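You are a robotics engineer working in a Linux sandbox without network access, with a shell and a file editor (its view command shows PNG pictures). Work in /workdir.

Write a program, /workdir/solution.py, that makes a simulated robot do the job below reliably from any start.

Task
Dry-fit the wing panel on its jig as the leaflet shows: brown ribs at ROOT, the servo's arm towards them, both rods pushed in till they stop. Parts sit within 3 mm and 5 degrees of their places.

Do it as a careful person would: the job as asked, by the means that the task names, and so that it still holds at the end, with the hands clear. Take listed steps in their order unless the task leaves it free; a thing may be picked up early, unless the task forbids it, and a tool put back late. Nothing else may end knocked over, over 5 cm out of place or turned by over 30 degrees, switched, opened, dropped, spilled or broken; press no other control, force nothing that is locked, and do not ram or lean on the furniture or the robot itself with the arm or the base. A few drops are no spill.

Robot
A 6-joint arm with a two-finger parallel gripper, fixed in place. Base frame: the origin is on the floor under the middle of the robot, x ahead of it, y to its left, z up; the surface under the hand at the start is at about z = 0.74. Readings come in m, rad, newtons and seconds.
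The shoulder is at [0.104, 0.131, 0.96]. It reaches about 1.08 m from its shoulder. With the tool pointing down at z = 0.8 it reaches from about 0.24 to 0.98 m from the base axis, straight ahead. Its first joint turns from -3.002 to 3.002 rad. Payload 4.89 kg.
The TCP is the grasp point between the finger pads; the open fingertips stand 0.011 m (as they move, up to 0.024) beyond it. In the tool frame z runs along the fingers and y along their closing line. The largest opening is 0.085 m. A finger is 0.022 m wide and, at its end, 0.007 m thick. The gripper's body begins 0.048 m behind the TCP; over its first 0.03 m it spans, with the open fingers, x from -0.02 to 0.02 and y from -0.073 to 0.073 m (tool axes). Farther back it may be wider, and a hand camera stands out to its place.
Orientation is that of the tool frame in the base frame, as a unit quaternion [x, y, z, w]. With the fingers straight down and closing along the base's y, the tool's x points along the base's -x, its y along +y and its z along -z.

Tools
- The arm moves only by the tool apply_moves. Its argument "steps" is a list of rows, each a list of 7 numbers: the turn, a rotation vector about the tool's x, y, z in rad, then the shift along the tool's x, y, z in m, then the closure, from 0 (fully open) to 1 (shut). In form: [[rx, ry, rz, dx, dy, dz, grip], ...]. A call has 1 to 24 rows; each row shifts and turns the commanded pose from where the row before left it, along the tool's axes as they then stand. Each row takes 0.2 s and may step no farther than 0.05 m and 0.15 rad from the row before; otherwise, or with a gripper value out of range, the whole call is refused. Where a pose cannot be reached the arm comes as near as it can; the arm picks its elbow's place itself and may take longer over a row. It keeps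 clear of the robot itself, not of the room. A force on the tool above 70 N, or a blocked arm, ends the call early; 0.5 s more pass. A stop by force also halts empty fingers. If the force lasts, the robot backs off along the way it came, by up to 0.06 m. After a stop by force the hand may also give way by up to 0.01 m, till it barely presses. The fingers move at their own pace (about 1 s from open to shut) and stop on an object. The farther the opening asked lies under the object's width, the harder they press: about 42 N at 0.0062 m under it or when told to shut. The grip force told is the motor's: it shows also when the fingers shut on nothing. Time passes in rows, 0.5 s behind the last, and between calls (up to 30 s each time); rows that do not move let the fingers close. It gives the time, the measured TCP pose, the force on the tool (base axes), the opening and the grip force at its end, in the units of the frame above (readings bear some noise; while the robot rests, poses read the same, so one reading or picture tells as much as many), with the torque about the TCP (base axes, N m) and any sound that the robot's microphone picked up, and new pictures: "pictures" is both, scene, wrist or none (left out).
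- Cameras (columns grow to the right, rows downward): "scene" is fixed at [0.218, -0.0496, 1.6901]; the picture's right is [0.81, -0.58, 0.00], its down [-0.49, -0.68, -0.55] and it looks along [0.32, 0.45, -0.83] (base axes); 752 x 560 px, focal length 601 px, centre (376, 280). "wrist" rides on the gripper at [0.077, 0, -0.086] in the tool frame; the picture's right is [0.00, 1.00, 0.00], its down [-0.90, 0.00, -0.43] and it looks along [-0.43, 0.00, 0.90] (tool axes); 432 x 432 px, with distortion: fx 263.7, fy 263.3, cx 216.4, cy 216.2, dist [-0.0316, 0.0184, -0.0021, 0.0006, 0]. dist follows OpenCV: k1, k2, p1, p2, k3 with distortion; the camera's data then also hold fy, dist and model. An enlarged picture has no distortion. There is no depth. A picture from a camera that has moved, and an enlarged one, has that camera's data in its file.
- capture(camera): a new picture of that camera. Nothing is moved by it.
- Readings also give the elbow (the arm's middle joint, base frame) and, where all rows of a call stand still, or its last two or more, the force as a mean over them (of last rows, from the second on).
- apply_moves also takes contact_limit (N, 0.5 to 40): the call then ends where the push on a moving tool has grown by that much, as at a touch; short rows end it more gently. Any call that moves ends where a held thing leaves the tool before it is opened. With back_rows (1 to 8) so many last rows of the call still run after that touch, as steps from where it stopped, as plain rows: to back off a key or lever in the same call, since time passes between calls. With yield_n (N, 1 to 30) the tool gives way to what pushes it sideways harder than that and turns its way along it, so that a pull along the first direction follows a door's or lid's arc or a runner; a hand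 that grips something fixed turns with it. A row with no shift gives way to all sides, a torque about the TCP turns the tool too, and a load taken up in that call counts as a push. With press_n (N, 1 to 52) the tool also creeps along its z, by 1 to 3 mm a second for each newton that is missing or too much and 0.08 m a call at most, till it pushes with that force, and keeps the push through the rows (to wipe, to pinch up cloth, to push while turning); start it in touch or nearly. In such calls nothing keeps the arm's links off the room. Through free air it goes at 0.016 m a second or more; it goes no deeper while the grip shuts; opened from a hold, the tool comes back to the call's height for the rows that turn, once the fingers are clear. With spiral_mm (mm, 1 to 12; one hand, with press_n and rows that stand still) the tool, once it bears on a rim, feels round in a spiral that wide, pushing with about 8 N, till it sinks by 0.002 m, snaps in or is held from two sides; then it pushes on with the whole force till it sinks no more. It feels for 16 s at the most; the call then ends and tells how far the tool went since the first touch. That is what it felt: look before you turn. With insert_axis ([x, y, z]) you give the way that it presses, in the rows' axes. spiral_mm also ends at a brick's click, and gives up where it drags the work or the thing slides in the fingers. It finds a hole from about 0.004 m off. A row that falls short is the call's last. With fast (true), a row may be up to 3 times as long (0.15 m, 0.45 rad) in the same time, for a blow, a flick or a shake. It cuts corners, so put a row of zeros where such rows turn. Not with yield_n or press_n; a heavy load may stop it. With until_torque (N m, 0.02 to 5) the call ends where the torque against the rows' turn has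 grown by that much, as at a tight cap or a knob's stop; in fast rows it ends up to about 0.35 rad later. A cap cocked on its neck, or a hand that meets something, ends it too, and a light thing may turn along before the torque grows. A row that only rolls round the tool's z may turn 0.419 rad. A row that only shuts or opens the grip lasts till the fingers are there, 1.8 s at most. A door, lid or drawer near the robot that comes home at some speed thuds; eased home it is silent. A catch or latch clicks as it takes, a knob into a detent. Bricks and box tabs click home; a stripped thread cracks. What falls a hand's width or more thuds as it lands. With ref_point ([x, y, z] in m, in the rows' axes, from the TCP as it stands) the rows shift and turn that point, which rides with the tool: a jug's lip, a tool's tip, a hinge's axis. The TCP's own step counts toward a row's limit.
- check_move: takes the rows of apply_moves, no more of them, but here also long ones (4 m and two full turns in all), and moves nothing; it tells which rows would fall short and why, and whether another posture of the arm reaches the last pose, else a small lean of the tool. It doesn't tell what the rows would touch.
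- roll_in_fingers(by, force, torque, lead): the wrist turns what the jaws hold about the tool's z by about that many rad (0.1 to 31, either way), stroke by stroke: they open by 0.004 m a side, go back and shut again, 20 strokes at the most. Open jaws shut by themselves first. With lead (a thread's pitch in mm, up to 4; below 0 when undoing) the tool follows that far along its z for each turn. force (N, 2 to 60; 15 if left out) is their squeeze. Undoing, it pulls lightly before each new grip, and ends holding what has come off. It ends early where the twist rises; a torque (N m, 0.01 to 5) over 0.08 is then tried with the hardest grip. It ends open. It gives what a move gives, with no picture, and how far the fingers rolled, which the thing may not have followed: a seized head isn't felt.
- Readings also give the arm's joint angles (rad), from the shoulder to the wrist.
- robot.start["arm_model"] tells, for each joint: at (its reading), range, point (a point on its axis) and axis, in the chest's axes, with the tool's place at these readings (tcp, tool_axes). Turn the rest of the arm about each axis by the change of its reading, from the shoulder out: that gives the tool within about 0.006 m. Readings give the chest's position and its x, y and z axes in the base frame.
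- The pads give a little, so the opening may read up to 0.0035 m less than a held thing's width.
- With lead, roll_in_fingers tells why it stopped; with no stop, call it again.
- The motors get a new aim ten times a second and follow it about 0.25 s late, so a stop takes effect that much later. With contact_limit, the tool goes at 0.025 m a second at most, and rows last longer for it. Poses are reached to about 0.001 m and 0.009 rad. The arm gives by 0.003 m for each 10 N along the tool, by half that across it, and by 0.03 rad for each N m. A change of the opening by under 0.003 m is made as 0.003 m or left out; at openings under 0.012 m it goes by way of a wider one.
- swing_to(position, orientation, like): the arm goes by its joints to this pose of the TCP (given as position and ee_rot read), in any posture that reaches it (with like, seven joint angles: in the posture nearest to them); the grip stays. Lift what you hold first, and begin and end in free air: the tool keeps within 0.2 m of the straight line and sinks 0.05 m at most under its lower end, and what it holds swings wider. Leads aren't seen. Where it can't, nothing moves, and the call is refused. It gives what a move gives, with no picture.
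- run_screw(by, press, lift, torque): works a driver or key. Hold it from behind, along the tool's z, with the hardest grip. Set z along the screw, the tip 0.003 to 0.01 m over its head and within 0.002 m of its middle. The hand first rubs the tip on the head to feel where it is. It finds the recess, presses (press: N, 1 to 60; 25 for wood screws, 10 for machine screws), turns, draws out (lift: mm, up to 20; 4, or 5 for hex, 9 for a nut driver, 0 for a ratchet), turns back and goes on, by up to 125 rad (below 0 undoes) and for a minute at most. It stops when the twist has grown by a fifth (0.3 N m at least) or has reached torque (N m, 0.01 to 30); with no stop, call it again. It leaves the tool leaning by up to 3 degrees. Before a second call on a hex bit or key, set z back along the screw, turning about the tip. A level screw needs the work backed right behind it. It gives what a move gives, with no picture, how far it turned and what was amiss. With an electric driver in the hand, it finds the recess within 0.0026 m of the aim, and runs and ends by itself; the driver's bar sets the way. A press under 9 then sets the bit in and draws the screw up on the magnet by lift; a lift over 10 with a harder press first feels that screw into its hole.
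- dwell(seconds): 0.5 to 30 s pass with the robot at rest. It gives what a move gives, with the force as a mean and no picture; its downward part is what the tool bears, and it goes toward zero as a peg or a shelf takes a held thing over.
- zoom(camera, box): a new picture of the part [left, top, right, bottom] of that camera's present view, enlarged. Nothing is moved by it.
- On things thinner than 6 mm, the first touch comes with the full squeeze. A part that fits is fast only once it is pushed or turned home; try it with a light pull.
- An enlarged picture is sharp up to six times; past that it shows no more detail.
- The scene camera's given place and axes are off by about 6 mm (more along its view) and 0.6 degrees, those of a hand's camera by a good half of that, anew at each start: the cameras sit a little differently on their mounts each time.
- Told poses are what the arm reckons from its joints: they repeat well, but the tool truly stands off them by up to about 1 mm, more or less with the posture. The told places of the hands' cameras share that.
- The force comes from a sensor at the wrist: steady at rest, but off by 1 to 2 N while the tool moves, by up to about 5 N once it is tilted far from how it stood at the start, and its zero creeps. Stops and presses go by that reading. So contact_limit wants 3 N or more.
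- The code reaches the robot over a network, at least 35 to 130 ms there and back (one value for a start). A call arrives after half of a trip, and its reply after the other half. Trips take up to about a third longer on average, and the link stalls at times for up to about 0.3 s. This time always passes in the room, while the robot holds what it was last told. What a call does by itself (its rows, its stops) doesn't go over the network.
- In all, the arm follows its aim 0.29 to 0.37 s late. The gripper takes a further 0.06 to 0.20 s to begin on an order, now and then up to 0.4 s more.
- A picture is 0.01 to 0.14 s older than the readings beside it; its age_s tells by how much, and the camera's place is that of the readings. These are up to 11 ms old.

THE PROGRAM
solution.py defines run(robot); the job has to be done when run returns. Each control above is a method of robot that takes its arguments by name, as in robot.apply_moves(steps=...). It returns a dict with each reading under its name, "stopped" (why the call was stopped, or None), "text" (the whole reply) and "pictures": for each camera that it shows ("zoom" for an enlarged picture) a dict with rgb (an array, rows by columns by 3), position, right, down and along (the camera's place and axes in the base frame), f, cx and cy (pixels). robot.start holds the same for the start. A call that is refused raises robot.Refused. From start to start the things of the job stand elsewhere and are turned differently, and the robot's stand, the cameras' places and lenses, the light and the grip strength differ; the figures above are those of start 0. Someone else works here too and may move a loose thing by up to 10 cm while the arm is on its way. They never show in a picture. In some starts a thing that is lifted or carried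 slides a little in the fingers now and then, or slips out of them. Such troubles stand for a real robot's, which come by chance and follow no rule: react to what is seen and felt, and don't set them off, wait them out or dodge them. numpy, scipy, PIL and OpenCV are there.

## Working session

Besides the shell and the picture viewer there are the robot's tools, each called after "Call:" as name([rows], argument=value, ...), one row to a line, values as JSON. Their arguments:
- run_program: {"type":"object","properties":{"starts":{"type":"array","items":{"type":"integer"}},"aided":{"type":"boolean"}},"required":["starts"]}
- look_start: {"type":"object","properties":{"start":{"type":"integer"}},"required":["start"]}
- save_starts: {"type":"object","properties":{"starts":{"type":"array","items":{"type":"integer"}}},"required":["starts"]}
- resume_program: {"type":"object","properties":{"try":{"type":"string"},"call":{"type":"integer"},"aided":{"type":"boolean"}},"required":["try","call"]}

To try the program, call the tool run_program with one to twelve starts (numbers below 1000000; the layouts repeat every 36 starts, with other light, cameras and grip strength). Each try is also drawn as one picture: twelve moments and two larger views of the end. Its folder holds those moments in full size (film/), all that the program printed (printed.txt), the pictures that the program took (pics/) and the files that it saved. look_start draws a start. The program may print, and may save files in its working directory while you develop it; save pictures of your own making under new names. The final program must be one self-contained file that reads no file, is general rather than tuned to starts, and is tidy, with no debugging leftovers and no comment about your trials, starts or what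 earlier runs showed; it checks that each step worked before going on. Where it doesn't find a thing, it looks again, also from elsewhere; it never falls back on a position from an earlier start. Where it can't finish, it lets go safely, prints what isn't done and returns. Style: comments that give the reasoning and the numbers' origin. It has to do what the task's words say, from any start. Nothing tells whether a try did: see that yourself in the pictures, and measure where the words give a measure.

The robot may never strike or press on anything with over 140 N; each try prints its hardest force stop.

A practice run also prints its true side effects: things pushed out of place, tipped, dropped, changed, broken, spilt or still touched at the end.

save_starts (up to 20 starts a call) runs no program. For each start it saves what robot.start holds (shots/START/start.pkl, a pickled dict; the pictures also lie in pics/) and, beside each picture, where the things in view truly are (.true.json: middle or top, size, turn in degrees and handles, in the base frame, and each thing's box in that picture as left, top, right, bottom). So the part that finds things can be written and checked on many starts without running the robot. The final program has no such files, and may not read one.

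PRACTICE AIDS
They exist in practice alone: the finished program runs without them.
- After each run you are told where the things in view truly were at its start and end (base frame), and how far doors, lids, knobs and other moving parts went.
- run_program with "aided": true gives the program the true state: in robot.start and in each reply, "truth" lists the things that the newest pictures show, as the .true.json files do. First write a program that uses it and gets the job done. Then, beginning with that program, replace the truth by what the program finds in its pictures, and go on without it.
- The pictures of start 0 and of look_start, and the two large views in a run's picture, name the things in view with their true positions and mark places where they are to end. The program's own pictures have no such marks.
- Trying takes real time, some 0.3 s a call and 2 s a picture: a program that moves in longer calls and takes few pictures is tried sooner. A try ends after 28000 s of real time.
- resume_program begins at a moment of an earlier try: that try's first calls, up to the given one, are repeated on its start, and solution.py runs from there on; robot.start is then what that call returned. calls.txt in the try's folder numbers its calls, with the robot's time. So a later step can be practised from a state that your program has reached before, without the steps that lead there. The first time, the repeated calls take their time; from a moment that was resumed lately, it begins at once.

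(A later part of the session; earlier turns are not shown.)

```bash
cd /workdir; cat src/20_hand.py src/30_fit.py
```

```text
# ---------------------------------------------------------------------------------------------
# The hand and its camera
# ---------------------------------------------------------------------------------------------

# The camera's stated mount in the tool's axes: it leans 25.5 degrees towards the fingers.
CAMERA = shift(77, 0, -86) @ turn("y", -25.5) @ turn("z", 90)
FULL_GAP = 85.2
PICTURE_SIZE, FOCAL_LENGTH = 432, 264


def fingertip(gap):
    """How far the fingertips stand beyond the TCP: they swing on links of 57 mm."""
    return 24 - 57 + np.sqrt(57 ** 2 - (gap / 2 - 6) ** 2)


def gripper_solid(gap):
    """Wrist, body, camera, links and fingers in the tool's axes, a little too large."""
    tip, half = fingertip(gap), gap / 2
    cells = [box((-58, 58), (-58, 58), (-300, -180)), box((-38, 38), (-45, 45), (-180, -62)),
             box((-20, 20), (-60, 60), (-62, -46)), box((62, 100), (-20, 20), (-125, -92))]
    # Cross sections: z, half the width, and y of the inner and the outer face.
    finger = [(tip, 11, half, half + 7), (tip - 34, 11, half, half + 7.5),
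              (tip - 38, 11.5, half, half + 17), (tip - 46, 18, half + 2, half + 30),
              (-46, 20, 3, 62 + half / 4)]
    backing = [(tip - 5, 7, half + 6, half + 11), (tip - 10, 7, half + 6, half + 13.5),
               (tip - 36, 7, half + 6, half + 14)]
    for side, levels in itertools.product((-1, 1), (finger, backing)):
        for lower, upper in zip(levels, levels[1:]):
            cells.append([(sx * level[1], side * level[2 + k], level[0])
                          for sx in (-1, 1) for k in (0, 1) for level in (upper, lower)])
    return Solid(cells, 4)


def posture(pose):
    """How many mm the arm could reach beyond this tool pose, and the last joint's angle in
    degrees. The lengths are those of robot.start["arm_model"]."""
    wrist = pose[:3, 3] - 242 * pose[:3, 2] - (60, 0, 960)
    swing = np.arctan2(wrist[1], wrist[0]) - np.arcsin(127 / max(np.hypot(*wrist[:2]), 127))
    sideways = np.array([-np.sin(swing), np.cos(swing), 0])
    forward = unit(np.cross(pose[:3, 2], sideways))
    spare = 817 - np.linalg.norm(wrist - 100 * forward - 127 * sideways)
    return spare, np.degrees(np.arctan2(forward @ pose[:3, 1], -forward @ pose[:3, 0]))


def reachable(pose, margin=18):
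    """The arm stops some 15 mm short of full stretch, and its last joint at 175 degrees."""
    spare, twist = posture(pose)
    return spare > margin and abs(twist) < 168


class Picture:
    """A wrist picture with the camera's geometry. Its hand pose comes from the camera's data,
    which are ten times finer than the pose readings."""

    def __init__(self, data, hand):
        self.owner, self.gap = hand, hand.gap
        self.rgb = hand.evenly_exposed(np.asarray(data["rgb"], np.float32))
        left, _, right = np.linalg.svd(np.transpose([data["right"], data["down"], data["along"]]))
        self.told = frame(left @ right, 1000 * np.asarray(data["position"]))
        self.hand = self.told @ inverse(CAMERA)
        self.focal = np.array([data["f"], data.get("fy", data["f"])])
        self.centre = np.array([data["cx"], data["cy"]])
        self.distortion = data.get("dist", (0, 0, 0, 0, 0))
        self.limit = np.array(self.rgb.shape[1::-1]) - 3

    @property
    def camera(self):
        return self.told @ self.owner.mount_error

    @property
    def eye(self):
        return self.camera[:3, 3]

    def project(self, points, camera=None):
        local = carry(inverse(self.camera if camera is None else camera), points)
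        x, y = np.moveaxis(np.clip(local[..., :2] / np.maximum(local[..., 2:], 1), -1.5, 1.5), -1, 0)
        k1, k2, p1, p2, _ = self.distortion
        r2 = x * x + y * y
        radial = 1 + k1 * r2 + k2 * r2 * r2
        return self.centre + self.focal * np.stack(
            [x * radial + 2 * p1 * x * y + p2 * (r2 + 2 * x * x),
             y * radial + 2 * p2 * x * y + p1 * (r2 + 2 * y * y)], -1)

    def colours(self, pixels):
        """Colours at a two-dimensional array of pixel positions."""
        return cv2.remap(self.rgb, pixels.astype(np.float32), None, cv2.INTER_LINEAR,
                         borderMode=cv2.BORDER_REPLICATE)

    def sees(self, points, bodies=()):
        """Whether points are in the picture and hidden neither by the gripper nor by bodies,
        which are pairs of a solid and its pose."""
        pixels = self.project(points)
        seen = ((pixels > 2) & (pixels < self.limit)).all(-1)
        for solid, pose in [(self.owner.gripper(self.gap), self.hand), *bodies]:
            back = inverse(pose)
            seen[seen] = ~solid.blocks(carry(back, points[seen]), carry(back, self.eye))
        return seen


class Hand:
    """Moves the tool through poses in the base frame and takes the wrist pictures."""

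    def __init__(self, robot):
        self.robot, self.reading = robot, robot.start
        self.mount_error = np.eye(4)
        self.white = None               # the colour that this camera gives the jig
        self.table_tint = None
        self.closure = 0.0
        self.aim = self.pose            # what the robot's commanded pose is believed to be
        self._grippers = {}

    @property
    def pose(self):
        return frame(Rotation.from_quat(self.reading["ee_rot"]).as_matrix(),
                     1000 * np.asarray(self.reading["position"]))

    @property
    def gap(self):
        return 1000 * self.reading["finger_gap"]

    @property
    def force(self):
        return np.array(self.reading["force"], float)

    def gripper(self, gap):
        gap = round(gap)
        if gap not in self._grippers:
            self._grippers[gap] = gripper_solid(gap)
        return self._grippers[gap]

    def tint(self, rgb):
        """Colours in the terms of the kit's table. The 8 added levels calm the grain in shadows."""
        red, green, blue = np.moveaxis((rgb + 8) / (self.white + 8), -1, 0)
        return np.log(np.stack([red / green, blue / green, (red + green + blue) / 3], -1))

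    def evenly_exposed(self, rgb):
        """Each picture sets its own exposure; this undoes that by the table's brightness."""
        if self.table_tint is None:
            return rgb
        tints = self.tint(cv2.resize(rgb, (54, 54), interpolation=cv2.INTER_AREA)) - self.table_tint
        table = np.linalg.norm(tints[..., :2], axis=2) < 0.08
        return rgb / np.float32(np.exp(np.median(tints[table, 2]))) if table.mean() > 0.1 else rgb

    def _rows(self, poses, stride, swing):
        rows, last = [], self.aim
        for pose in poses:
            whole = to_vector(inverse(last) @ pose)
            count = int(np.ceil(max(np.linalg.norm(whole[:3]) / stride,
                                    np.linalg.norm(whole[3:]) / swing, 1) - 1e-6))
            for k in range(count):
                axes = Rotation.from_rotvec(whole[3:] * k / count).as_matrix()
                rows.append([*(whole[3:] / count).tolist(),
                             *(axes.T @ whole[:3] / count / 1000).tolist(), self.closure])
            last = pose
        return rows

    def move(self, *poses, stride=40, swing=0.14, **options):
        """Goes through the poses, by stride mm and swing rad a row at most, and comes to rest.
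        Returns why the robot stopped short, or None."""
        rows = self._rows(poses, stride, swing) + [[0.0] * 6 + [self.closure]]
        for first in range(0, len(rows), 24):
            self.reading = self.robot.apply_moves(steps=rows[first:first + 24], **options)
            if self.reading["stopped"]:
                self.aim = self.pose
                return self.reading["stopped"]
        # Poses are reached to 1 mm and 0.009 rad. More means that the arm fell short, and the
        # rest is scatter round the commanded pose, which readings therefore correct only in part.
        miss = to_vector(inverse(poses[-1]) @ self.pose)
        short = np.linalg.norm(miss[:3]) > 6 or np.linalg.norm(miss[3:]) > 0.04
        self.aim = blend(poses[-1], self.pose, 1 if short else 0.5)
        return "out of reach" if short else None

    def way(self, target, level, retreat=0):
        """Poses that lead up to the level (a height of the TCP), across and down to the target.
        The way across lies by retreat nearer to the robot, and on it the wrist turns the way
        round that its last joint allows. The corners come twice, so the arm doesn't cut them."""
        start, end = [shift(z=max(level - pose[2, 3], 0)) @ pose for pose in (self.aim, target)]
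        twists = [posture(pose)[1] for pose in (start, end)]
        plain = [shift(-retreat) @ pose @ turn("z", -twist) for pose, twist in zip((start, end), twists)]
        across = [blend(*plain, share) @ turn("z", np.interp(share, (0, 1), twists))
                  for share in np.linspace(0, 1, 2 + int(abs(twists[1] - twists[0]) / 50))]
        return [start, *across, end, target]

    def open_to(self, gap):
        self.closure = float(np.clip(1 - gap / FULL_GAP, 0, 1))
        self.reading = self.robot.apply_moves(steps=[[0.0] * 6 + [self.closure]] * 2)

    def picture(self):
        return Picture(self.robot.capture(camera="wrist")["pictures"]["wrist"], self)

    def scene(self):
        return Picture(self.robot.capture(camera="scene")["pictures"]["scene"], self)

    def enlarged(self, middle, size):
        left, top = np.clip(np.subtract(middle, size / 2), 0, PICTURE_SIZE - size)
        area = [float(v) for v in (left, top, left + size, top + size)]
        return Picture(self.robot.zoom(camera="wrist", box=area)["pictures"]["zoom"], self)


# ---------------------------------------------------------------------------------------------
# Fitting a solid to pictures
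# ---------------------------------------------------------------------------------------------

STEP = 0.5                                      # px between the samples of a colour profile


def likeness(tints, colours):
    """How near tints lie to a path of colours, from 0 to 1. Light varies the brightness far more
    than the hue, and strong hues more than weak ones."""
    best = 0
    for start, end in zip(np.float32(colours), np.float32(colours)[1:]):
        leeway = np.float32((0.06, 0.08, 0.3)) + np.abs(start + end) * np.float32((0.07, 0.07, 0))
        way, off = (end - start) / leeway, (tints - start) / leeway
        off -= np.clip(off @ way / (way @ way), 0, 1)[..., None] * way
        best = np.maximum(best, 1 / (1 + ((off ** 2).sum(-1) / 3) ** 2))
    return best


class Marks:
    """Model points in one picture, and for each the few places across its edge where the
    picture shows an edge (or a printed line): offsets in px, and strengths from 0 to 1."""

    def __init__(self, picture, pose, points, tangents, reach):
        self.picture, self.points = picture, points
        world = carry(pose, points)
        self.pixels = picture.project(world)
        along = picture.project(world + 0.5 * tangents @ pose[:3, :3].T) - self.pixels
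        self.normals = unit(along[:, ::-1] * (1, -1))
        # The few edges that cross a part's length are all that fixes it lengthwise.
        self.crossing = np.abs(tangents[:, 0]) < 0.7
        self.reach = reach
        steps = int(np.ceil((reach + 3) / STEP))
        self.grid = np.arange(-steps, steps + 1) * STEP
        line = self.pixels[:, None] + self.grid[:, None] * self.normals[:, None]
        self.profiles = np.mean([picture.colours(line + k * unit(along)[:, None])
                                 for k in (-1, 0, 1)], 0)
        self.inside = ((line > 0) & (line < picture.limit + 2)).all(-1)

    def shifted(self, values, pixels):
        return np.roll(values, -int(pixels / STEP), 1)

    def keep_peaks(self, response, strength):
        before, after = np.roll(response, 1, 1), np.roll(response, -1, 1)
        peak = (response > before) & (response >= after) & (np.abs(self.grid) <= self.reach)
        between = (before - after) / (2 * np.minimum(before + after - 2 * response, -1e-6))
        strength = strength * peak * self.inside
        best = np.argsort(-strength, 1)[:, :2 + int(self.reach / 3)]
        self.offsets = np.take_along_axis(self.grid + STEP * between, best, 1)
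        self.strengths = np.take_along_axis(strength, best, 1)
        return self


def edge_marks(picture, solid, pose, colours, bodies, reach):
    """Marks on the solid's visible edges. They count the more, the better the colours on their
    two sides agree with where the solid is."""
    world = carry(pose, solid.points)
    eye = carry(inverse(pose), picture.eye)
    rays = solid.points - eye
    sideways = np.cross(unit(rays), solid.tangents)
    seen = np.linalg.norm(sideways, axis=1) > 0.3           # an edge seen end on has no direction
    seen[seen] = picture.sees(world[seen], [*bodies, (solid, pose)])
    points, tangents, sideways = solid.points[seen], solid.tangents[seen], unit(sideways[seen])
    # An edge is part of the outline if the solid lies on just one side of it.
    step = 0.2 if solid.smooth else 0.5
    covered = np.array([solid.blocks(points + side * step * sideways + 0.2 * rays[seen], eye)
                        for side in (-1, 1)])
    used = covered[0] != covered[1] if solid.smooth else np.ones(len(points), bool)
    if used.sum() < 6:
        return None
    marks = Marks(picture, pose, points[used], tangents[used], reach)
    towards = picture.project(carry(pose, (points + sideways)[used])) - marks.pixels
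    covered = np.where((towards * marks.normals).sum(1) > 0, covered[:, used], covered[::-1, used])
    marks.outline = covered[0] != covered[1]

    change = np.linalg.norm(marks.shifted(marks.profiles, 1) - marks.shifted(marks.profiles, -1), axis=2)
    # Contrast, with a floor that keeps the grain in dark places from counting.
    contrast = change / (np.linalg.norm(marks.profiles, axis=2) + 60)
    strength = contrast ** 2 / (contrast ** 2 + 0.07 ** 2)
    if colours:
        alike = likeness(picture.owner.tint(marks.profiles), colours)
        sides = [np.maximum(marks.shifted(alike, 1.5 * side), marks.shifted(alike, 2.5 * side))
                 for side in (-1, 1)]
        inner = np.where(covered[0][:, None], sides[0], sides[1])
        outer = np.where(covered[0][:, None], sides[1], sides[0])
        strength *= np.where(marks.outline[:, None], (0.1 + 0.9 * inner) * (1 - 0.5 * outer),
                             0.05 + 0.45 * np.minimum(*sides))
    return marks.keep_peaks(change, strength)


def line_marks(picture, pose, bodies, reach):
    """Marks on the thin dark lines that are printed on the jig."""
    points, tangents = JIG_LINES
    seen = picture.sees(carry(pose, points + (0, 0, 0.05)), [*bodies, (JIG, pose)])
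    if seen.sum() < 6:
        return None
    marks = Marks(picture, pose, points[seen], tangents[seen], reach)
    red = marks.profiles[..., 0] + 10                       # blue ink is darkest in the red
    before, after = marks.shifted(red, -2), marks.shifted(red, 2)
    depth = np.maximum(1 - red / np.minimum(before, after), 0)
    marks.outline = np.ones(seen.sum(), bool)
    return marks.keep_peaks(before + after - 2 * red, depth ** 2 / (depth ** 2 + 0.04 ** 2))


def solve(marks, project, sigmas, start, tries):
    """The small change (a vector, with prior spread sigmas about zero) that lays the points on
    their marks, the share of the points that then lie on one, and how many more that are than
    would by chance (about 15 in 100).

    project(marks, change) gives the points' pixels; the marks were taken at the change start."""
    def across(change):
        return np.concatenate([((project(m, change) - m.pixels) * m.normals).sum(1) for m in marks])

    slopes = np.transpose([across(start + 0.01 * step) / 0.01 for step in np.diag(sigmas)])
    offsets = np.concatenate([m.offsets for m in marks]) + (slopes @ (start / sigmas))[:, None]
    strengths = np.concatenate([m.strengths for m in marks])
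    crossing = np.concatenate([m.crossing for m in marks])
    # Crossing edges weigh more, up to half of the whole.
    weights = np.where(crossing, np.clip((~crossing).sum() / max(crossing.sum(), 1), 1, 5), 1)
    weights *= np.where(np.concatenate([m.outline for m in marks]), 1, 0.5)

    def support(changes, blur):
        misses = offsets - (changes @ slopes.T)[..., None]
        return strengths * np.exp(-0.5 * (misses / blur) ** 2)

    def settle(change, blur):
        for blur in np.geomspace(blur, 0.5, 8):
            pull = support(change, blur)
            total = pull.sum(1)
            targets = (pull * offsets).sum(1) / (total + 1e-9)
            # Neighbouring marks share their errors, so each counts as if good to 2 px only.
            trust = weights * total / (total + 0.15) * np.minimum(strengths.max(1) * 2, 1) / (1.5 + blur) ** 2
            change = np.linalg.solve(slopes.T @ (slopes * trust[:, None]) + np.eye(len(sigmas)),
                                     slopes.T @ (trust * targets))
        return change

    def share(change):
        return support(change, 0.8).max(1) @ weights / weights.sum()

    def best_of(guesses, blur, count):
        rough = support(guesses, blur).max(2) @ weights
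        return [settle(guess, blur) for guess in guesses[np.argsort(-rough)[:count]]]

    def merit(change):
        return share(change) * (1 - 0.004 * change @ change)

    blur = max(marks[0].reach / 4, 0.8)
    best = settle(start / sigmas, blur)
    if tries:
        draws = np.random.default_rng(0).normal(size=(200, len(sigmas)))
        best = max([best, *best_of(draws, blur, tries)], key=merit)
        # Long edges leave the first coordinate open, so that one is scanned by itself.
        scan = np.array([[first, *best[1:]] for first in np.linspace(-3, 3, 41)])
        best = max([best, *best_of(scan, 1, 2)], key=merit)
    return best * sigmas, share(best), (support(best, 0.8).max(1) - 0.15).sum()


def fit(solid, colours, pose, pictures, spread, bodies=(), tries=3):
    """The solid's pose refined in the pictures, and the share and surplus of edges found.
    spread: how far it may be off, along (mm) and about (degrees) its own axes."""
    sigmas = np.r_[spread[:3], np.radians(spread[3:])]
    middle = shift(*solid.middle)

    def moved(change):
        return pose @ middle @ from_vector(change) @ inverse(middle)

    def project(marks, change):
        return marks.picture.project(carry(moved(change), marks.points))

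    # The first search covers twice the spread, as the nearest picture shows it.
    scale = max(p.focal[0] / np.linalg.norm(p.eye - carry(pose, solid.middle)) for p in pictures)
    stray = max(*sigmas[:3], *(sigmas[4:] * solid.size[0] / 3))
    change = np.zeros(6)
    for reach, count in ((np.clip(2 * scale * stray, 3, 20), tries), (3, 0)):
        marks = [edge_marks(p, solid, moved(change), colours, bodies, reach) for p in pictures]
        marks = [m for m in marks if m]
        if not marks:
            return pose, 0.0, 0.0
        change, share, surplus = solve(marks, project, sigmas, change, count)
    return moved(change), share, surplus
```

```bash
cd /workdir; cat src/40_search.py src/50_bench.py
```

```text
# ---------------------------------------------------------------------------------------------
# Finding things
# ---------------------------------------------------------------------------------------------

class Plan:
    """A view from above of the level z, between two corners, pieced together from pictures.
    Each spot is taken from the camera that stood most nearly over it."""

    def __init__(self, pictures, low, high, z, pitch):
        self.low, self.z, self.pitch = np.asarray(low, float), z, pitch
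        x, y = np.meshgrid(*[np.arange(a, b, pitch) for a, b in zip(low, high)])
        self.points = points = np.dstack([x, y, np.full_like(x, z)])
        self.rgb, nearest = np.zeros(points.shape, np.float32), np.full(x.shape, np.inf)
        for picture in pictures:
            pixels = picture.project(points)
            away = np.linalg.norm(points - picture.eye, axis=2)
            better = ((pixels > -1) & (pixels < picture.limit + 3)).all(2) & (away < nearest)
            self.rgb[better], nearest[better] = picture.colours(pixels)[better], away[better]

    def bars(self, image, length, width, count):
        """The best places (score, x, y, degrees) for a bar that is bright in the image and has
        darker ground on both sides and at both ends."""
        def blur(picture, along, across):
            return cv2.blur(picture, [2 * int(side / self.pitch / 2) + 1 for side in (along, across)])

        def beside(picture, distance, axis):
            return np.maximum(*[np.roll(picture, side * round(distance / self.pitch), axis)
                                for side in (-1, 1)])

        rim = min(2 + width / 12, 6)
        found, size = [], np.array(image.shape[::-1])
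        # Half a step of the angle moves the bar's ends by a third of its width.
        steps = int(np.clip(180 / np.degrees(4 / 3 * min(width, 12) / length), 18, 180))
        for degrees in np.arange(steps) * 180 / steps:
            warp = cv2.getRotationMatrix2D((0, 0), degrees, 1)
            corners = np.array([(0, 0), size * (1, 0), size * (0, 1), size]) @ warp[:, :2].T
            warp[:, 2] = 20 - corners.min(0)
            turned = cv2.warpAffine(image, warp, (np.ptp(corners, axis=0) + 40).astype(int))
            core = blur(turned, 4 * rim, max(0.7 * width, width - 8))
            ridge = core - beside(blur(turned, 4 * rim, rim), width / 2 + 1.5 * rim, 0)
            ends = beside(blur(np.maximum(ridge, 0), 2 * rim, 0), length / 2 + 3 * rim, 1)
            score = blur(ridge, length, 0) - 0.3 * ends
            for _ in range(count):
                _, best, _, (column, row) = cv2.minMaxLoc(score)
                spot = cv2.invertAffineTransform(warp) @ (column, row, 1)
                found.append((best, *(self.low + self.pitch * spot), degrees))
                half = (np.array([0.6 * length, width / 2 + 4]) / self.pitch).astype(int)
                cv2.rectangle(score, (column, row) - half, (column, row) + half, -1, cv2.FILLED)
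        kept = []
        for bar in sorted(found, reverse=True):
            offsets = [carry(inverse(shift(*other[1:3]) @ turn("z", other[3])), (*bar[1:3], 0))
                       for other in kept]
            if all(abs(along) > 0.6 * length or abs(across) > width / 2 + 5 + abs(along) / 10
                   for along, across, _ in offsets):
                kept.append(bar)
            if len(kept) == count:
                break
        return kept


def spot_jig(pictures, low, high, z, pitch):
    """The jig's rough pose, but for its two ends: a white oblong of the board's size. Or None."""
    plan = Plan(pictures, low, high, z, pitch)
    palest = plan.rgb.min(2)
    white = np.clip(palest / (np.percentile(palest, 99) + 1) / 0.3 - 1.3, 0, 1).astype(np.float32)
    score, x, y, degrees = plan.bars(white, BOARD[1], BOARD[0], 1)[0]
    return shift(x, y, z) @ turn("z", degrees - 90) if score > 0.45 else None


def fit_jig(pose, pictures, spread, bodies=(), mount_spread=(1e-3, 1e-4)):
    """Refines the jig's pose by its printed lines and its pegs. Gives the pose, the camera's
    mounting error and the share of the lines found. Both spreads are (mm, degrees)."""
    sigmas = np.repeat([spread[0], np.radians(spread[1]), mount_spread[0], np.radians(mount_spread[1])], 3)
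    hand = pictures[0].owner
    mount = hand.mount_error

    def project(marks, change):
        return marks.picture.project(carry(pose @ from_vector(change[:6]), marks.points),
                                     marks.picture.told @ mount @ from_vector(change[6:]))

    change, score = np.zeros(12), 0.0
    for reach, tries in ((np.clip(4 * spread[0], 3, 12), 6), (3, 0)):
        marks = [line_marks(p, pose @ from_vector(change[:6]), bodies, reach) for p in pictures]
        marks = [m for m in marks if m]
        if marks:
            change, score, _ = solve(marks, project, sigmas, change, tries)
            hand.mount_error = mount @ from_vector(change[6:])
    return pose @ from_vector(change[:6]), score


def colour_share(kind, pose, pictures, bodies=()):
    """How much of the part shows in its own colours, judged by the patch that does worst."""
    shares, seen_tints = [], []
    for points, colours in kind.patches:
        points = carry(pose, points)
        tints = [p.owner.tint(p.colours(p.project(points[seen])[None]))[0]
                 for p in pictures for seen in [p.sees(points, bodies)] if seen.any()]
        if tints:
            # The lamp's glare can bleach a patch in one view, so the best view counts for half.
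            views = [likeness(view, colours).mean() for view in tints if 3 * len(view) > max(map(len, tints))]
            shares.append((likeness(np.concatenate(tints), colours).mean() + max(views)) / 2)
            seen_tints += tints
    if not shares:
        return 0.0
    if kind.name.endswith("rib"):
        # In shade a pale rib is as dark as a brown one, but it stays yellower: this mix of the
        # two hues is about 0 for pale wood and 0.15 for brown wood in any light.
        redness = np.median(np.concatenate(seen_tints) @ (1, 0.55, 0))
        debug("redness", redness, np.median(np.concatenate(seen_tints), 0))
        if (redness > 0.075) != (kind.name == "brown rib"):
            return 0.5 * min(shares)
    return min(shares)


def best_match(kind, poses, pictures, spread, bodies=()):
    """The part as it shows in the pictures, fitted from whichever of the poses does best."""
    matches = []
    for pose in poses:
        pose, edges, surplus = fit(kind.solid, kind.colours, pose, pictures, spread, bodies)
        part = Part(kind, pose, edges, colour_share(kind, pose, pictures, bodies))
        # A side with few edges would win by its share alone. In doubt, a part stands upright.
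        matches.append((max(surplus, 1e-3 * edges) * part.colour * (1.15 if part.upright else 1), part))
    debug("match", kind.name, *["%.2f/%.2f/%d" % (m.edges, m.colour, e) for e, m in matches])
    return max(matches, key=lambda match: match[0])[1]


def centred(part, pictures, bodies):
    """A strip's edges look the same when it is shifted along itself. This gives its pose, shifted
    by up to 50 mm to where its colours begin and end."""
    solid = part.kind.solid
    steps = int(solid.size[0] / 2)
    axis = carry(part.pose, solid.middle + np.outer(2 * np.arange(steps + 50) - steps - 49, (1, 0, 0)))
    votes = np.zeros(len(axis))
    for picture in pictures:
        tints = picture.owner.tint(picture.colours(picture.project(axis)[None]))[0]
        votes += picture.sees(axis, bodies) * (likeness(tints, part.kind.colours) - 0.4)
    shifts = np.arange(-50, 51, 2)
    # The small charge on the shift keeps the pose where the pictures don't tell.
    merits = np.convolve(votes, np.ones(steps), "valid") - 0.08 * np.abs(shifts)
    return part.pose @ shift(shifts[merits.argmax()])


def search(wanted, pictures, plan, clutter, known, guess=False):
    """Finds parts of the wanted kinds (a list, with repeats) other than the known parts. With
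    guess, it also gives faint matches, which are then to be looked at closely."""
    tints = pictures[0].owner.tint(cv2.GaussianBlur(plan.rgb, (0, 0), 0.7)).astype(np.float32)
    # The leaflet's drawings would pass for parts.
    allowed = plan.rgb.any(2) & ~clutter.at(clutter.leaflet, plan.points)
    found, faint = [], []

    def missing(kind):
        return wanted.count(kind) - sum(part.kind is kind for part in found)

    def grounds(colours, size, count, where=True):
        image = (likeness(tints, colours) * (allowed & where)).astype(np.float32)
        return [shift(x, y, plan.z - 7) @ turn("z", degrees)
                for strength, x, y, degrees in plan.bars(image, *size, count) if strength > 0.18]

    def candidates(kind, lies):
        size, colours = np.abs(lies[0][:2, :3]) @ kind.solid.size, kind.colours
        if kind.name == "servo":        # its red label sets it apart from all other dark things
            size, colours = (18, 18), SERVO_LABEL
        count = missing(kind) + sum(part.kind is kind for part in known + found) + 3
        if kind.name == "black rod":    # a rack's edge would pass for it
            spots = grounds(colours, size, count, ~clutter.at(clutter.racks, plan.points))
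        else:
            spots = grounds(colours, size, count)
        if kind.rod:                    # it hardly stands out from its cradle
            spots += [cradle @ shift(0, side * CRADLE_PITCH / 2, 10)
                      for cradle in grounds(FIXTURE, CRADLE, 1) for side in (-1, 1)]
        for ground in spots:
            debug("bar", kind.name, len(lies), np.round([*ground[:3, 3], heading(ground)]))
            yield best_match(kind, kind.laid(ground, lies), pictures, (4, 3, 7, 3, 2, 1 + 150 / size[0]))

    # Most parts stand upright; those that aren't found so are looked for on their sides.
    for upright in (True, False):
        matches = [match for kind in dict.fromkeys(wanted) if missing(kind) and (upright or kind.sides)
                   for match in candidates(kind, [np.eye(4)] if upright else kind.sides)]
        for match in sorted(matches, key=lambda match: -match.score):
            if any(map(match.overlaps, known + found)):
                continue
            if match.sure and missing(match.kind):
                found.append(match)
            elif guess and match.score > 0.04:
                faint.append(match)
    return found + faint


# ---------------------------------------------------------------------------------------------
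# The bench: where the jig, the parts and everything else stand
# ---------------------------------------------------------------------------------------------

STATED_TABLE = 740
# The stretch of bench that belongs to this kit, in the jig's axes.
WORK_AREA = box((-270, 420), (-560, 490), (0, 0))


def lean(pose, pivot, degrees):
    """The pose, leant towards the robot about the pivot, which brings far things into reach."""
    bearing = shift(*pivot) @ turn("z", np.degrees(np.arctan2(pivot[1], pivot[0])))
    return bearing @ turn("y", -degrees) @ inverse(bearing) @ pose


class Clutter:
    """Maps of what isn't part of the kit: racks, the leaflet, other people's things."""

    def __init__(self, plan, hand, jig):
        self.low, self.pitch, self.table = plan.low, plan.pitch, jig[2, 3] - BOARD[2]
        tints = hand.tint(cv2.GaussianBlur(plan.rgb, (0, 0), 1))
        self.bare = np.linalg.norm((tints - hand.table_tint)[..., :2], axis=2) < 0.14
        self.bare &= plan.rgb.any(2)
        dark = (likeness(tints, FIXTURE) > 0.5) & plan.rgb.any(2)
        self.racks = self.filtered(self.filtered(dark, cv2.MORPH_OPEN, 11), cv2.MORPH_DILATE, 9) > 0
        self.things = self.filtered(~self.bare & ~dark & plan.rgb.any(2), cv2.MORPH_CLOSE, 8)
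        self.erase(carry(jig, JIG.extremes), 12)
        # Leaflets are the only things beyond the jig that fill a square of 60 mm.
        filled = cv2.blur(self.things.astype(np.float32), [int(60 / self.pitch)] * 2) > 0.8
        filled = self.filtered(filled & (plan.points[..., 0] > jig[0, 3]), cv2.MORPH_DILATE, 60)
        self.leaflet = np.cumsum(filled & self.things, axis=1) > 0
        self.heights = None

    def filtered(self, image, operation, width):
        return cv2.morphologyEx(image.astype(np.uint8), operation, np.ones([int(width / self.pitch)] * 2))

    def erase(self, corners, margin):
        outline = cv2.convexHull(((corners[:, :2] - self.low) / self.pitch).astype(np.int32))
        cv2.fillConvexPoly(self.things, outline, 0)
        cv2.polylines(self.things, [outline], True, 0, int(2 * margin / self.pitch))

    def rate_heights(self, parts):
        """What is left besides the parts may be 70 mm high. A leaflet is 265 mm high and leans
        back by 0.6 mm for each mm of height. All get a margin of 10 mm."""
        for part in parts:
            self.erase(part.corners, 8)
        wedge = np.minimum(np.cumsum(self.leaflet, axis=1) * self.pitch / 0.6, 275)
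        heights = np.where(self.leaflet, wedge, 70 * self.filtered(self.things, cv2.MORPH_OPEN, 16))
        self.heights = cv2.dilate(heights.astype(np.float32), np.ones([int(20 / self.pitch)] * 2))

    def at(self, image, points):
        cells = np.round((points[..., :2] - self.low) / self.pitch).astype(int)
        cells = np.clip(cells, 0, np.array(image.shape[::-1]) - 1)
        return image[cells[..., 1], cells[..., 0]]

    def hits(self, points):
        """Whether any of the points may touch something tall. Nothing is known of what stands
        more than 80 mm to the left and right of the map: it may be a wall."""
        half = len(self.bare) * self.pitch / 2
        beyond = np.abs(points[:, 1] - self.low[1] - half) > half + 80
        heights = np.where(beyond, np.inf, self.at(self.heights, points))
        return ((heights > 0) & (points[:, 2] < self.table + heights)).any()

    def rack_depth(self, points):
        """How deep the points may go into a rack: with their pegs, racks are 18 mm high."""
        return (self.table + 19 - points[self.at(self.racks, points), 2]).max(initial=0)


class Bench:
    def __init__(self, hand):
        self.hand, self.parts = hand, []
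        self.jig = self.clutter = None
        self.bumps = []                 # where the fingers met something that wasn't foreseen

    @property
    def table(self):
        return self.jig[2, 3] - BOARD[2]

    def bodies(self, near, but=None, margin=60):
        """The solids and poses of the parts that come within the margin of the points' box."""
        low, high = near.min(0) - margin, near.max(0) + margin
        return [(part.kind.solid, part.pose) for part in self.parts if part is not but
                and (part.corners.max(0) > low).all() and (part.corners.min(0) < high).all()]

    def around(self, part):
        """What may hide or touch the part."""
        return [(JIG, self.jig), *self.bodies(part.corners, but=part)]

    # Getting about ---------------------------------------------------------------------------

    def go(self, target, level, load=np.empty((0, 3))):
        """Takes the hand to the target by a way at that level or higher on which neither the
        gripper nor its load (points in the tool's axes) meets anything tall."""
        hand = self.hand
        points = np.vstack([hand.gripper(hand.gap).points[::3], load])

        def clear(way):
            poses = [blend(start, end, share) for start, end in zip(way, way[1:-1])
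                     for share in np.linspace(0, 1, 12)]
            inside = all(np.hypot(*pose[:2, 3]) > 300 and reachable(pose, 10) for pose in way[1:-2])
            return inside and not any(self.clutter.hits(carry(pose, points)) for pose in poses)

        ways = [hand.way(target, level + rise, retreat)
                for rise in (0, 50, 120, 250) for retreat in (0, 50, 100, 170)]
        way = next(filter(clear, ways), None) if self.clutter else ways[0]
        if way is None:
            raise Mishap("there is no clear way for the arm")
        if len(load):                   # it may have slid in the fingers and hang lower
            stop = hand.move(*way[:-1]) or hand.move(target, stride=4, contact_limit=6)
        else:
            stop = hand.move(*way)
        if stop:
            raise Mishap(f"the arm was stopped on its way ({stop})")

    def hover(self, pose):
        """Takes the empty hand to a pose from which to look, as near to this one as it reaches."""
        for _ in range(5):
            if not reachable(pose, 30):
                pose = lean(pose, (pose @ CAMERA)[:3, 3], 5)
        while not reachable(pose, 30) and np.hypot(*pose[:2, 3]) > 500:
            pose = shift(*-10 * unit(pose[:2, 3])) @ pose
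        self.go(pose, STATED_TABLE + 120)

    # The jig ---------------------------------------------------------------------------------

    def find_jig(self):
        """Spots the jig in the scene camera, else in the wrist camera, and then makes sure of it
        from right above. The hand stays over the leaflet's height until the jig is known."""
        hand, level = self.hand, STATED_TABLE + BOARD[2]
        above = shift(450, 0, STATED_TABLE + 340) @ DOWN
        for bearing in (None, 0, 25, -25, 50, -50):
            if bearing is not None:
                self.go(turn("z", bearing) @ above, above[2, 3])
            for picture in (hand.scene(), hand.picture()):
                rough = spot_jig([picture], (200, -900), (1100, 900), level, 4)
                if rough is None:
                    continue
                self.go(shift(*rough[:2, 3] - (30, 0), above[2, 3]) @ DOWN, above[2, 3])
                view = hand.picture()
                rough = spot_jig([view], rough[:2, 3] - 260, rough[:2, 3] + 260, level, 2)
                if rough is None:
                    continue
                views = [view, *[hand.enlarged((x, 140), 216) for x in (130, 302)]]
                rough = fit(BARE_BOARD, [], rough, views, (5, 5, 5, 0.5, 0.5, 1.5))[0]
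                # The spars' lines lie off centre, which tells ROOT from TIP.
                self.jig, score = max((fit_jig(rough @ turn("z", way), views, (1, 0.2))
                                       for way in (0, 180)), key=lambda found: found[1])
                debug("jig", to_vector(self.jig), score)
                if score > 0.4:
                    return views
        raise Trouble("the jig is nowhere to be seen")

    def calibrate(self, views):
        """Finds how the camera truly sits on the hand, and the jig to a tenth of a millimetre,
        from views of the jig with the hand turned and tilted."""
        hand = self.hand
        # The turns grow by degrees, so that the error never shows as a jump from one printed
        # line to the next, which is only 3.7 mm away.
        for x, y, z, yaw, pitch in ((-10, 0, 170, 0, 0), (-10, 0, 130, 12, 10), (-10, 0, 110, 35, 22),
                                    (0, -20, 100, 90, 0), (0, -40, 100, 90, -25), (-20, 0, 100, -20, -20),
                                    (0, 30, 100, -90, -20), (0, 0, 110, -90, 20)):
            self.hover(self.jig @ shift(x, y, z) @ turn("z", yaw) @ turn("y", pitch) @ DOWN)
            views += [hand.picture(), hand.enlarged((216, 130), 216)]
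            self.jig, score = fit_jig(self.jig, views, (2, 0.4), mount_spread=(2, 0.4))
        debug("calibrate", to_vector(self.jig), score, to_vector(hand.mount_error) * [1, 1, 1, 1e3, 1e3, 1e3])
        if score < 0.4:
            raise Trouble("the jig's lines don't agree between the views")
        spots = carry(self.jig, [(x, y, 0) for x in range(-60, 61, 20) for y in range(-132, 133, 44)])
        # The first view shows the jig together with the table round it.
        ring = carry(self.jig, [(x, y, -BOARD[2]) for x in (-180, -150, -120, 125) for y in range(-160, 161, 20)])
        hand.white, table = [np.median(views[0].colours(views[0].project(points)[None])[0], 0)
                             for points in (spots, ring[views[0].sees(ring)])]
        hand.table_tint = hand.tint(table)

    # The parts -------------------------------------------------------------------------------

    def overfly(self, area, aside=0):
        """Pictures that cover the area (corners in the jig's axes), mostly twice over."""
        hand, pictures = self.hand, []
        first, last = np.clip([area[:, 1].min() + 50, area[:, 1].max() - 80], -510, 410)
        rows = np.linspace(first, last, max(2, 1 + int(np.ceil((last - first) / 150))))
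        if carry(inverse(self.jig), hand.aim[:3, 3])[1] > rows.mean():
            rows = rows[::-1]
        hand.open_to(FULL_GAP)
        for y in rows:
            # From this height the picture's two upper quarters cover 650 by 300 mm of bench.
            # Beside the leaflet there is less bench to cover.
            x = np.interp(y, (-150, 300), (85, 20)) + aside
            self.hover(self.jig @ shift(x, y - 50, 325) @ turn("z", -90) @ DOWN)
            pictures += [hand.enlarged((x, 108), 216) for x in (108, 324)]
        return pictures

    def plan(self, pictures, area, height):
        corners = carry(self.jig, area)
        return Plan(pictures, corners.min(0)[:2], corners.max(0)[:2], self.table + height, 1.25)

    def survey(self, wanted):
        """Maps the bench and finds the wanted parts, which stand on the table or in racks."""
        pictures = self.overfly(WORK_AREA)
        plan = self.plan(pictures, WORK_AREA, 16)
        clutter = Clutter(plan, self.hand, self.jig)
        self.parts = search(wanted, pictures, plan, clutter, [])
        clutter.rate_heights(self.parts)
        self.clutter = clutter
        debug_plan(plan, clutter)

    def find(self, kind, last_seen=None):
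        """Finds one more part of the kind: first near where it was, then anywhere, then from
        elsewhere. It may lie on the table, on the jig or on what is fitted there."""
        passes = [(WORK_AREA, 0), (WORK_AREA, -70)]
        if last_seen is not None:
            x, y, _ = carry(inverse(self.jig), last_seen)
            reach = 130 + kind.solid.size[0] / 2
            near = box((x - reach, x + reach), (y - reach, y + reach), (0, 0))
            passes.insert(0, (np.clip(near, WORK_AREA[0], WORK_AREA[-1]), 0))
        for area, aside in passes:
            pictures = self.overfly(area, aside)
            matches = [match for height in (8, 26, 46) for match in search(
                [kind], pictures, self.plan(pictures, area, height), self.clutter, self.parts, guess=True)]
            for part in sorted(matches, key=lambda match: -match.score)[:5]:
                debug("try", part.middle, part.edges, part.colour)
                if self.confirm(part, anyhow=True) and not any(map(part.overlaps, self.parts)):
                    self.parts.append(part)
                    return part
        raise Trouble(f"no further {kind.name} is to be seen")

    def vantage(self, target, bearing, slant):
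        """A hand pose whose camera sees the target, slanting by so many degrees along the bearing:
        the nearest and most upright one that is in reach and clear of everything."""
        gripper = self.hand.gripper(FULL_GAP).points
        for distance, degrees in itertools.product((210, 260, 320, 380), range(0, 46, 5)):
            eye = shift(*target) @ turn("z", bearing) @ turn("y", -slant) @ shift(z=distance)
            pose = shift(*eye[:3, 3]) @ turn("z", bearing) @ DOWN @ shift(*-CAMERA[:3, 3])
            pose = lean(pose, target, degrees)
            points = carry(pose, gripper)
            if (reachable(pose, 25) and np.hypot(*pose[:2, 3]) > 300 and points[:, 2].min() > self.table + 75
                    and not self.clutter.hits(points - (0, 0, 15))):
                return distance + 3 * degrees, pose
        return np.inf, None

    def inspect(self, part):
        """Close pictures of the part, taken across its length at two slants."""
        hand, options = self.hand, []
        for side in (-90, 90):
            costs, poses = zip(*[self.vantage(part.middle, heading(part.bearing) + side, slant)
                                 for slant in (28, -6)])
            if np.isfinite(sum(costs)):
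                options.append((sum(costs) + 0.2 * abs(posture(poses[0])[1]), poses))
        pictures = []
        for pose in min(options, key=lambda option: option[0])[1] if options else ():
            self.go(pose, self.table + 110)
            if hand.gap < FULL_GAP - 2:
                hand.open_to(FULL_GAP)
            pictures += self.close_ups(part)
        return pictures

    def close_ups(self, part):
        """Enlarged pictures that between them show the whole part."""
        corners = carry(inverse(self.hand.pose @ CAMERA), part.corners)
        pixels = PICTURE_SIZE / 2 + FOCAL_LENGTH * corners[:, :2] / corners[:, 2:]
        low, high = np.clip([pixels.min(0) - 22, pixels.max(0) + 22], 0, PICTURE_SIZE)
        count = 1 + int(high[0] - low[0] > 260)
        size = max((high[0] - low[0]) / count, high[1] - low[1], PICTURE_SIZE / 5)
        return [self.hand.enlarged((x, (low[1] + high[1]) / 2), size)
                for x in np.linspace(low[0], high[0], 2 * count + 1)[1::2]]

    def confirm(self, part, anyhow=False):
        """Looks closely at a part and settles its pose, its side and which way round it lies.
        With anyhow, it may also lean on something. Returns whether it is there."""
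        kind = part.kind
        for _ in range(3):
            pictures, before = self.inspect(part), part.middle
            if not pictures:
                return False
            # White on white, a fitted part shows too little to tell its sides apart anew.
            bodies = self.around(part)
            match = best_match(kind, [part.pose], pictures, (2, 1, 2, 2, 1, 0.5), bodies)
            if anyhow:
                poses = [shift(*part.middle - carry(pose, kind.solid.middle)) @ pose
                         for pose in kind.laid(part.ground, [np.eye(4), *kind.sides, *kind.leanings])]
                match = best_match(kind, poses, pictures, (4, 3, 5, 9, 4, 2), bodies)
            elif part.place is None or not match.sure:
                poses = [match.pose, *kind.laid(part.ground, [np.eye(4), *kind.sides])]
                match = best_match(kind, poses, pictures, (3, 1.5, 3, 4, 2, 1), bodies)
            pose = centred(match, pictures, bodies) if kind.solid.size[0] > 200 else match.pose
            match = best_match(kind, [pose], pictures, (3, 1, 1, 3, 1, 1), bodies)
            if not match.sure or match.corners[:, 2].min() < self.table - 4:
                return False
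            part.pose, part.edges, part.colour = match.pose, match.edges, match.colour
            if np.linalg.norm(part.middle - before) < 8:
                break
        return True

    def free_spots(self, kind):
        """Ground frames on bare table in front of the jig, with room for a part and the fingers."""
        half = kind.solid.size[0] / 2 + 15
        patch = np.array([(x, y, 0) for x in np.linspace(-half, half, 30) for y in range(-40, 41, 8)])
        for y, x in itertools.product((0, -80, 80, -160, 160, -240, 240), (-165, -195, -220)):
            ground = self.jig @ shift(x, y, -BOARD[2]) @ turn("z", 90)
            points = carry(ground, patch)
            if (self.clutter.at(self.clutter.bare, points).mean() > 0.97
                    and all(np.hypot(*(carry(pose, solid.points)[:, None] - points)[..., :2].T).min() > 8
                            for solid, pose in self.bodies(points) if solid is not kind.solid)):
                yield ground
```

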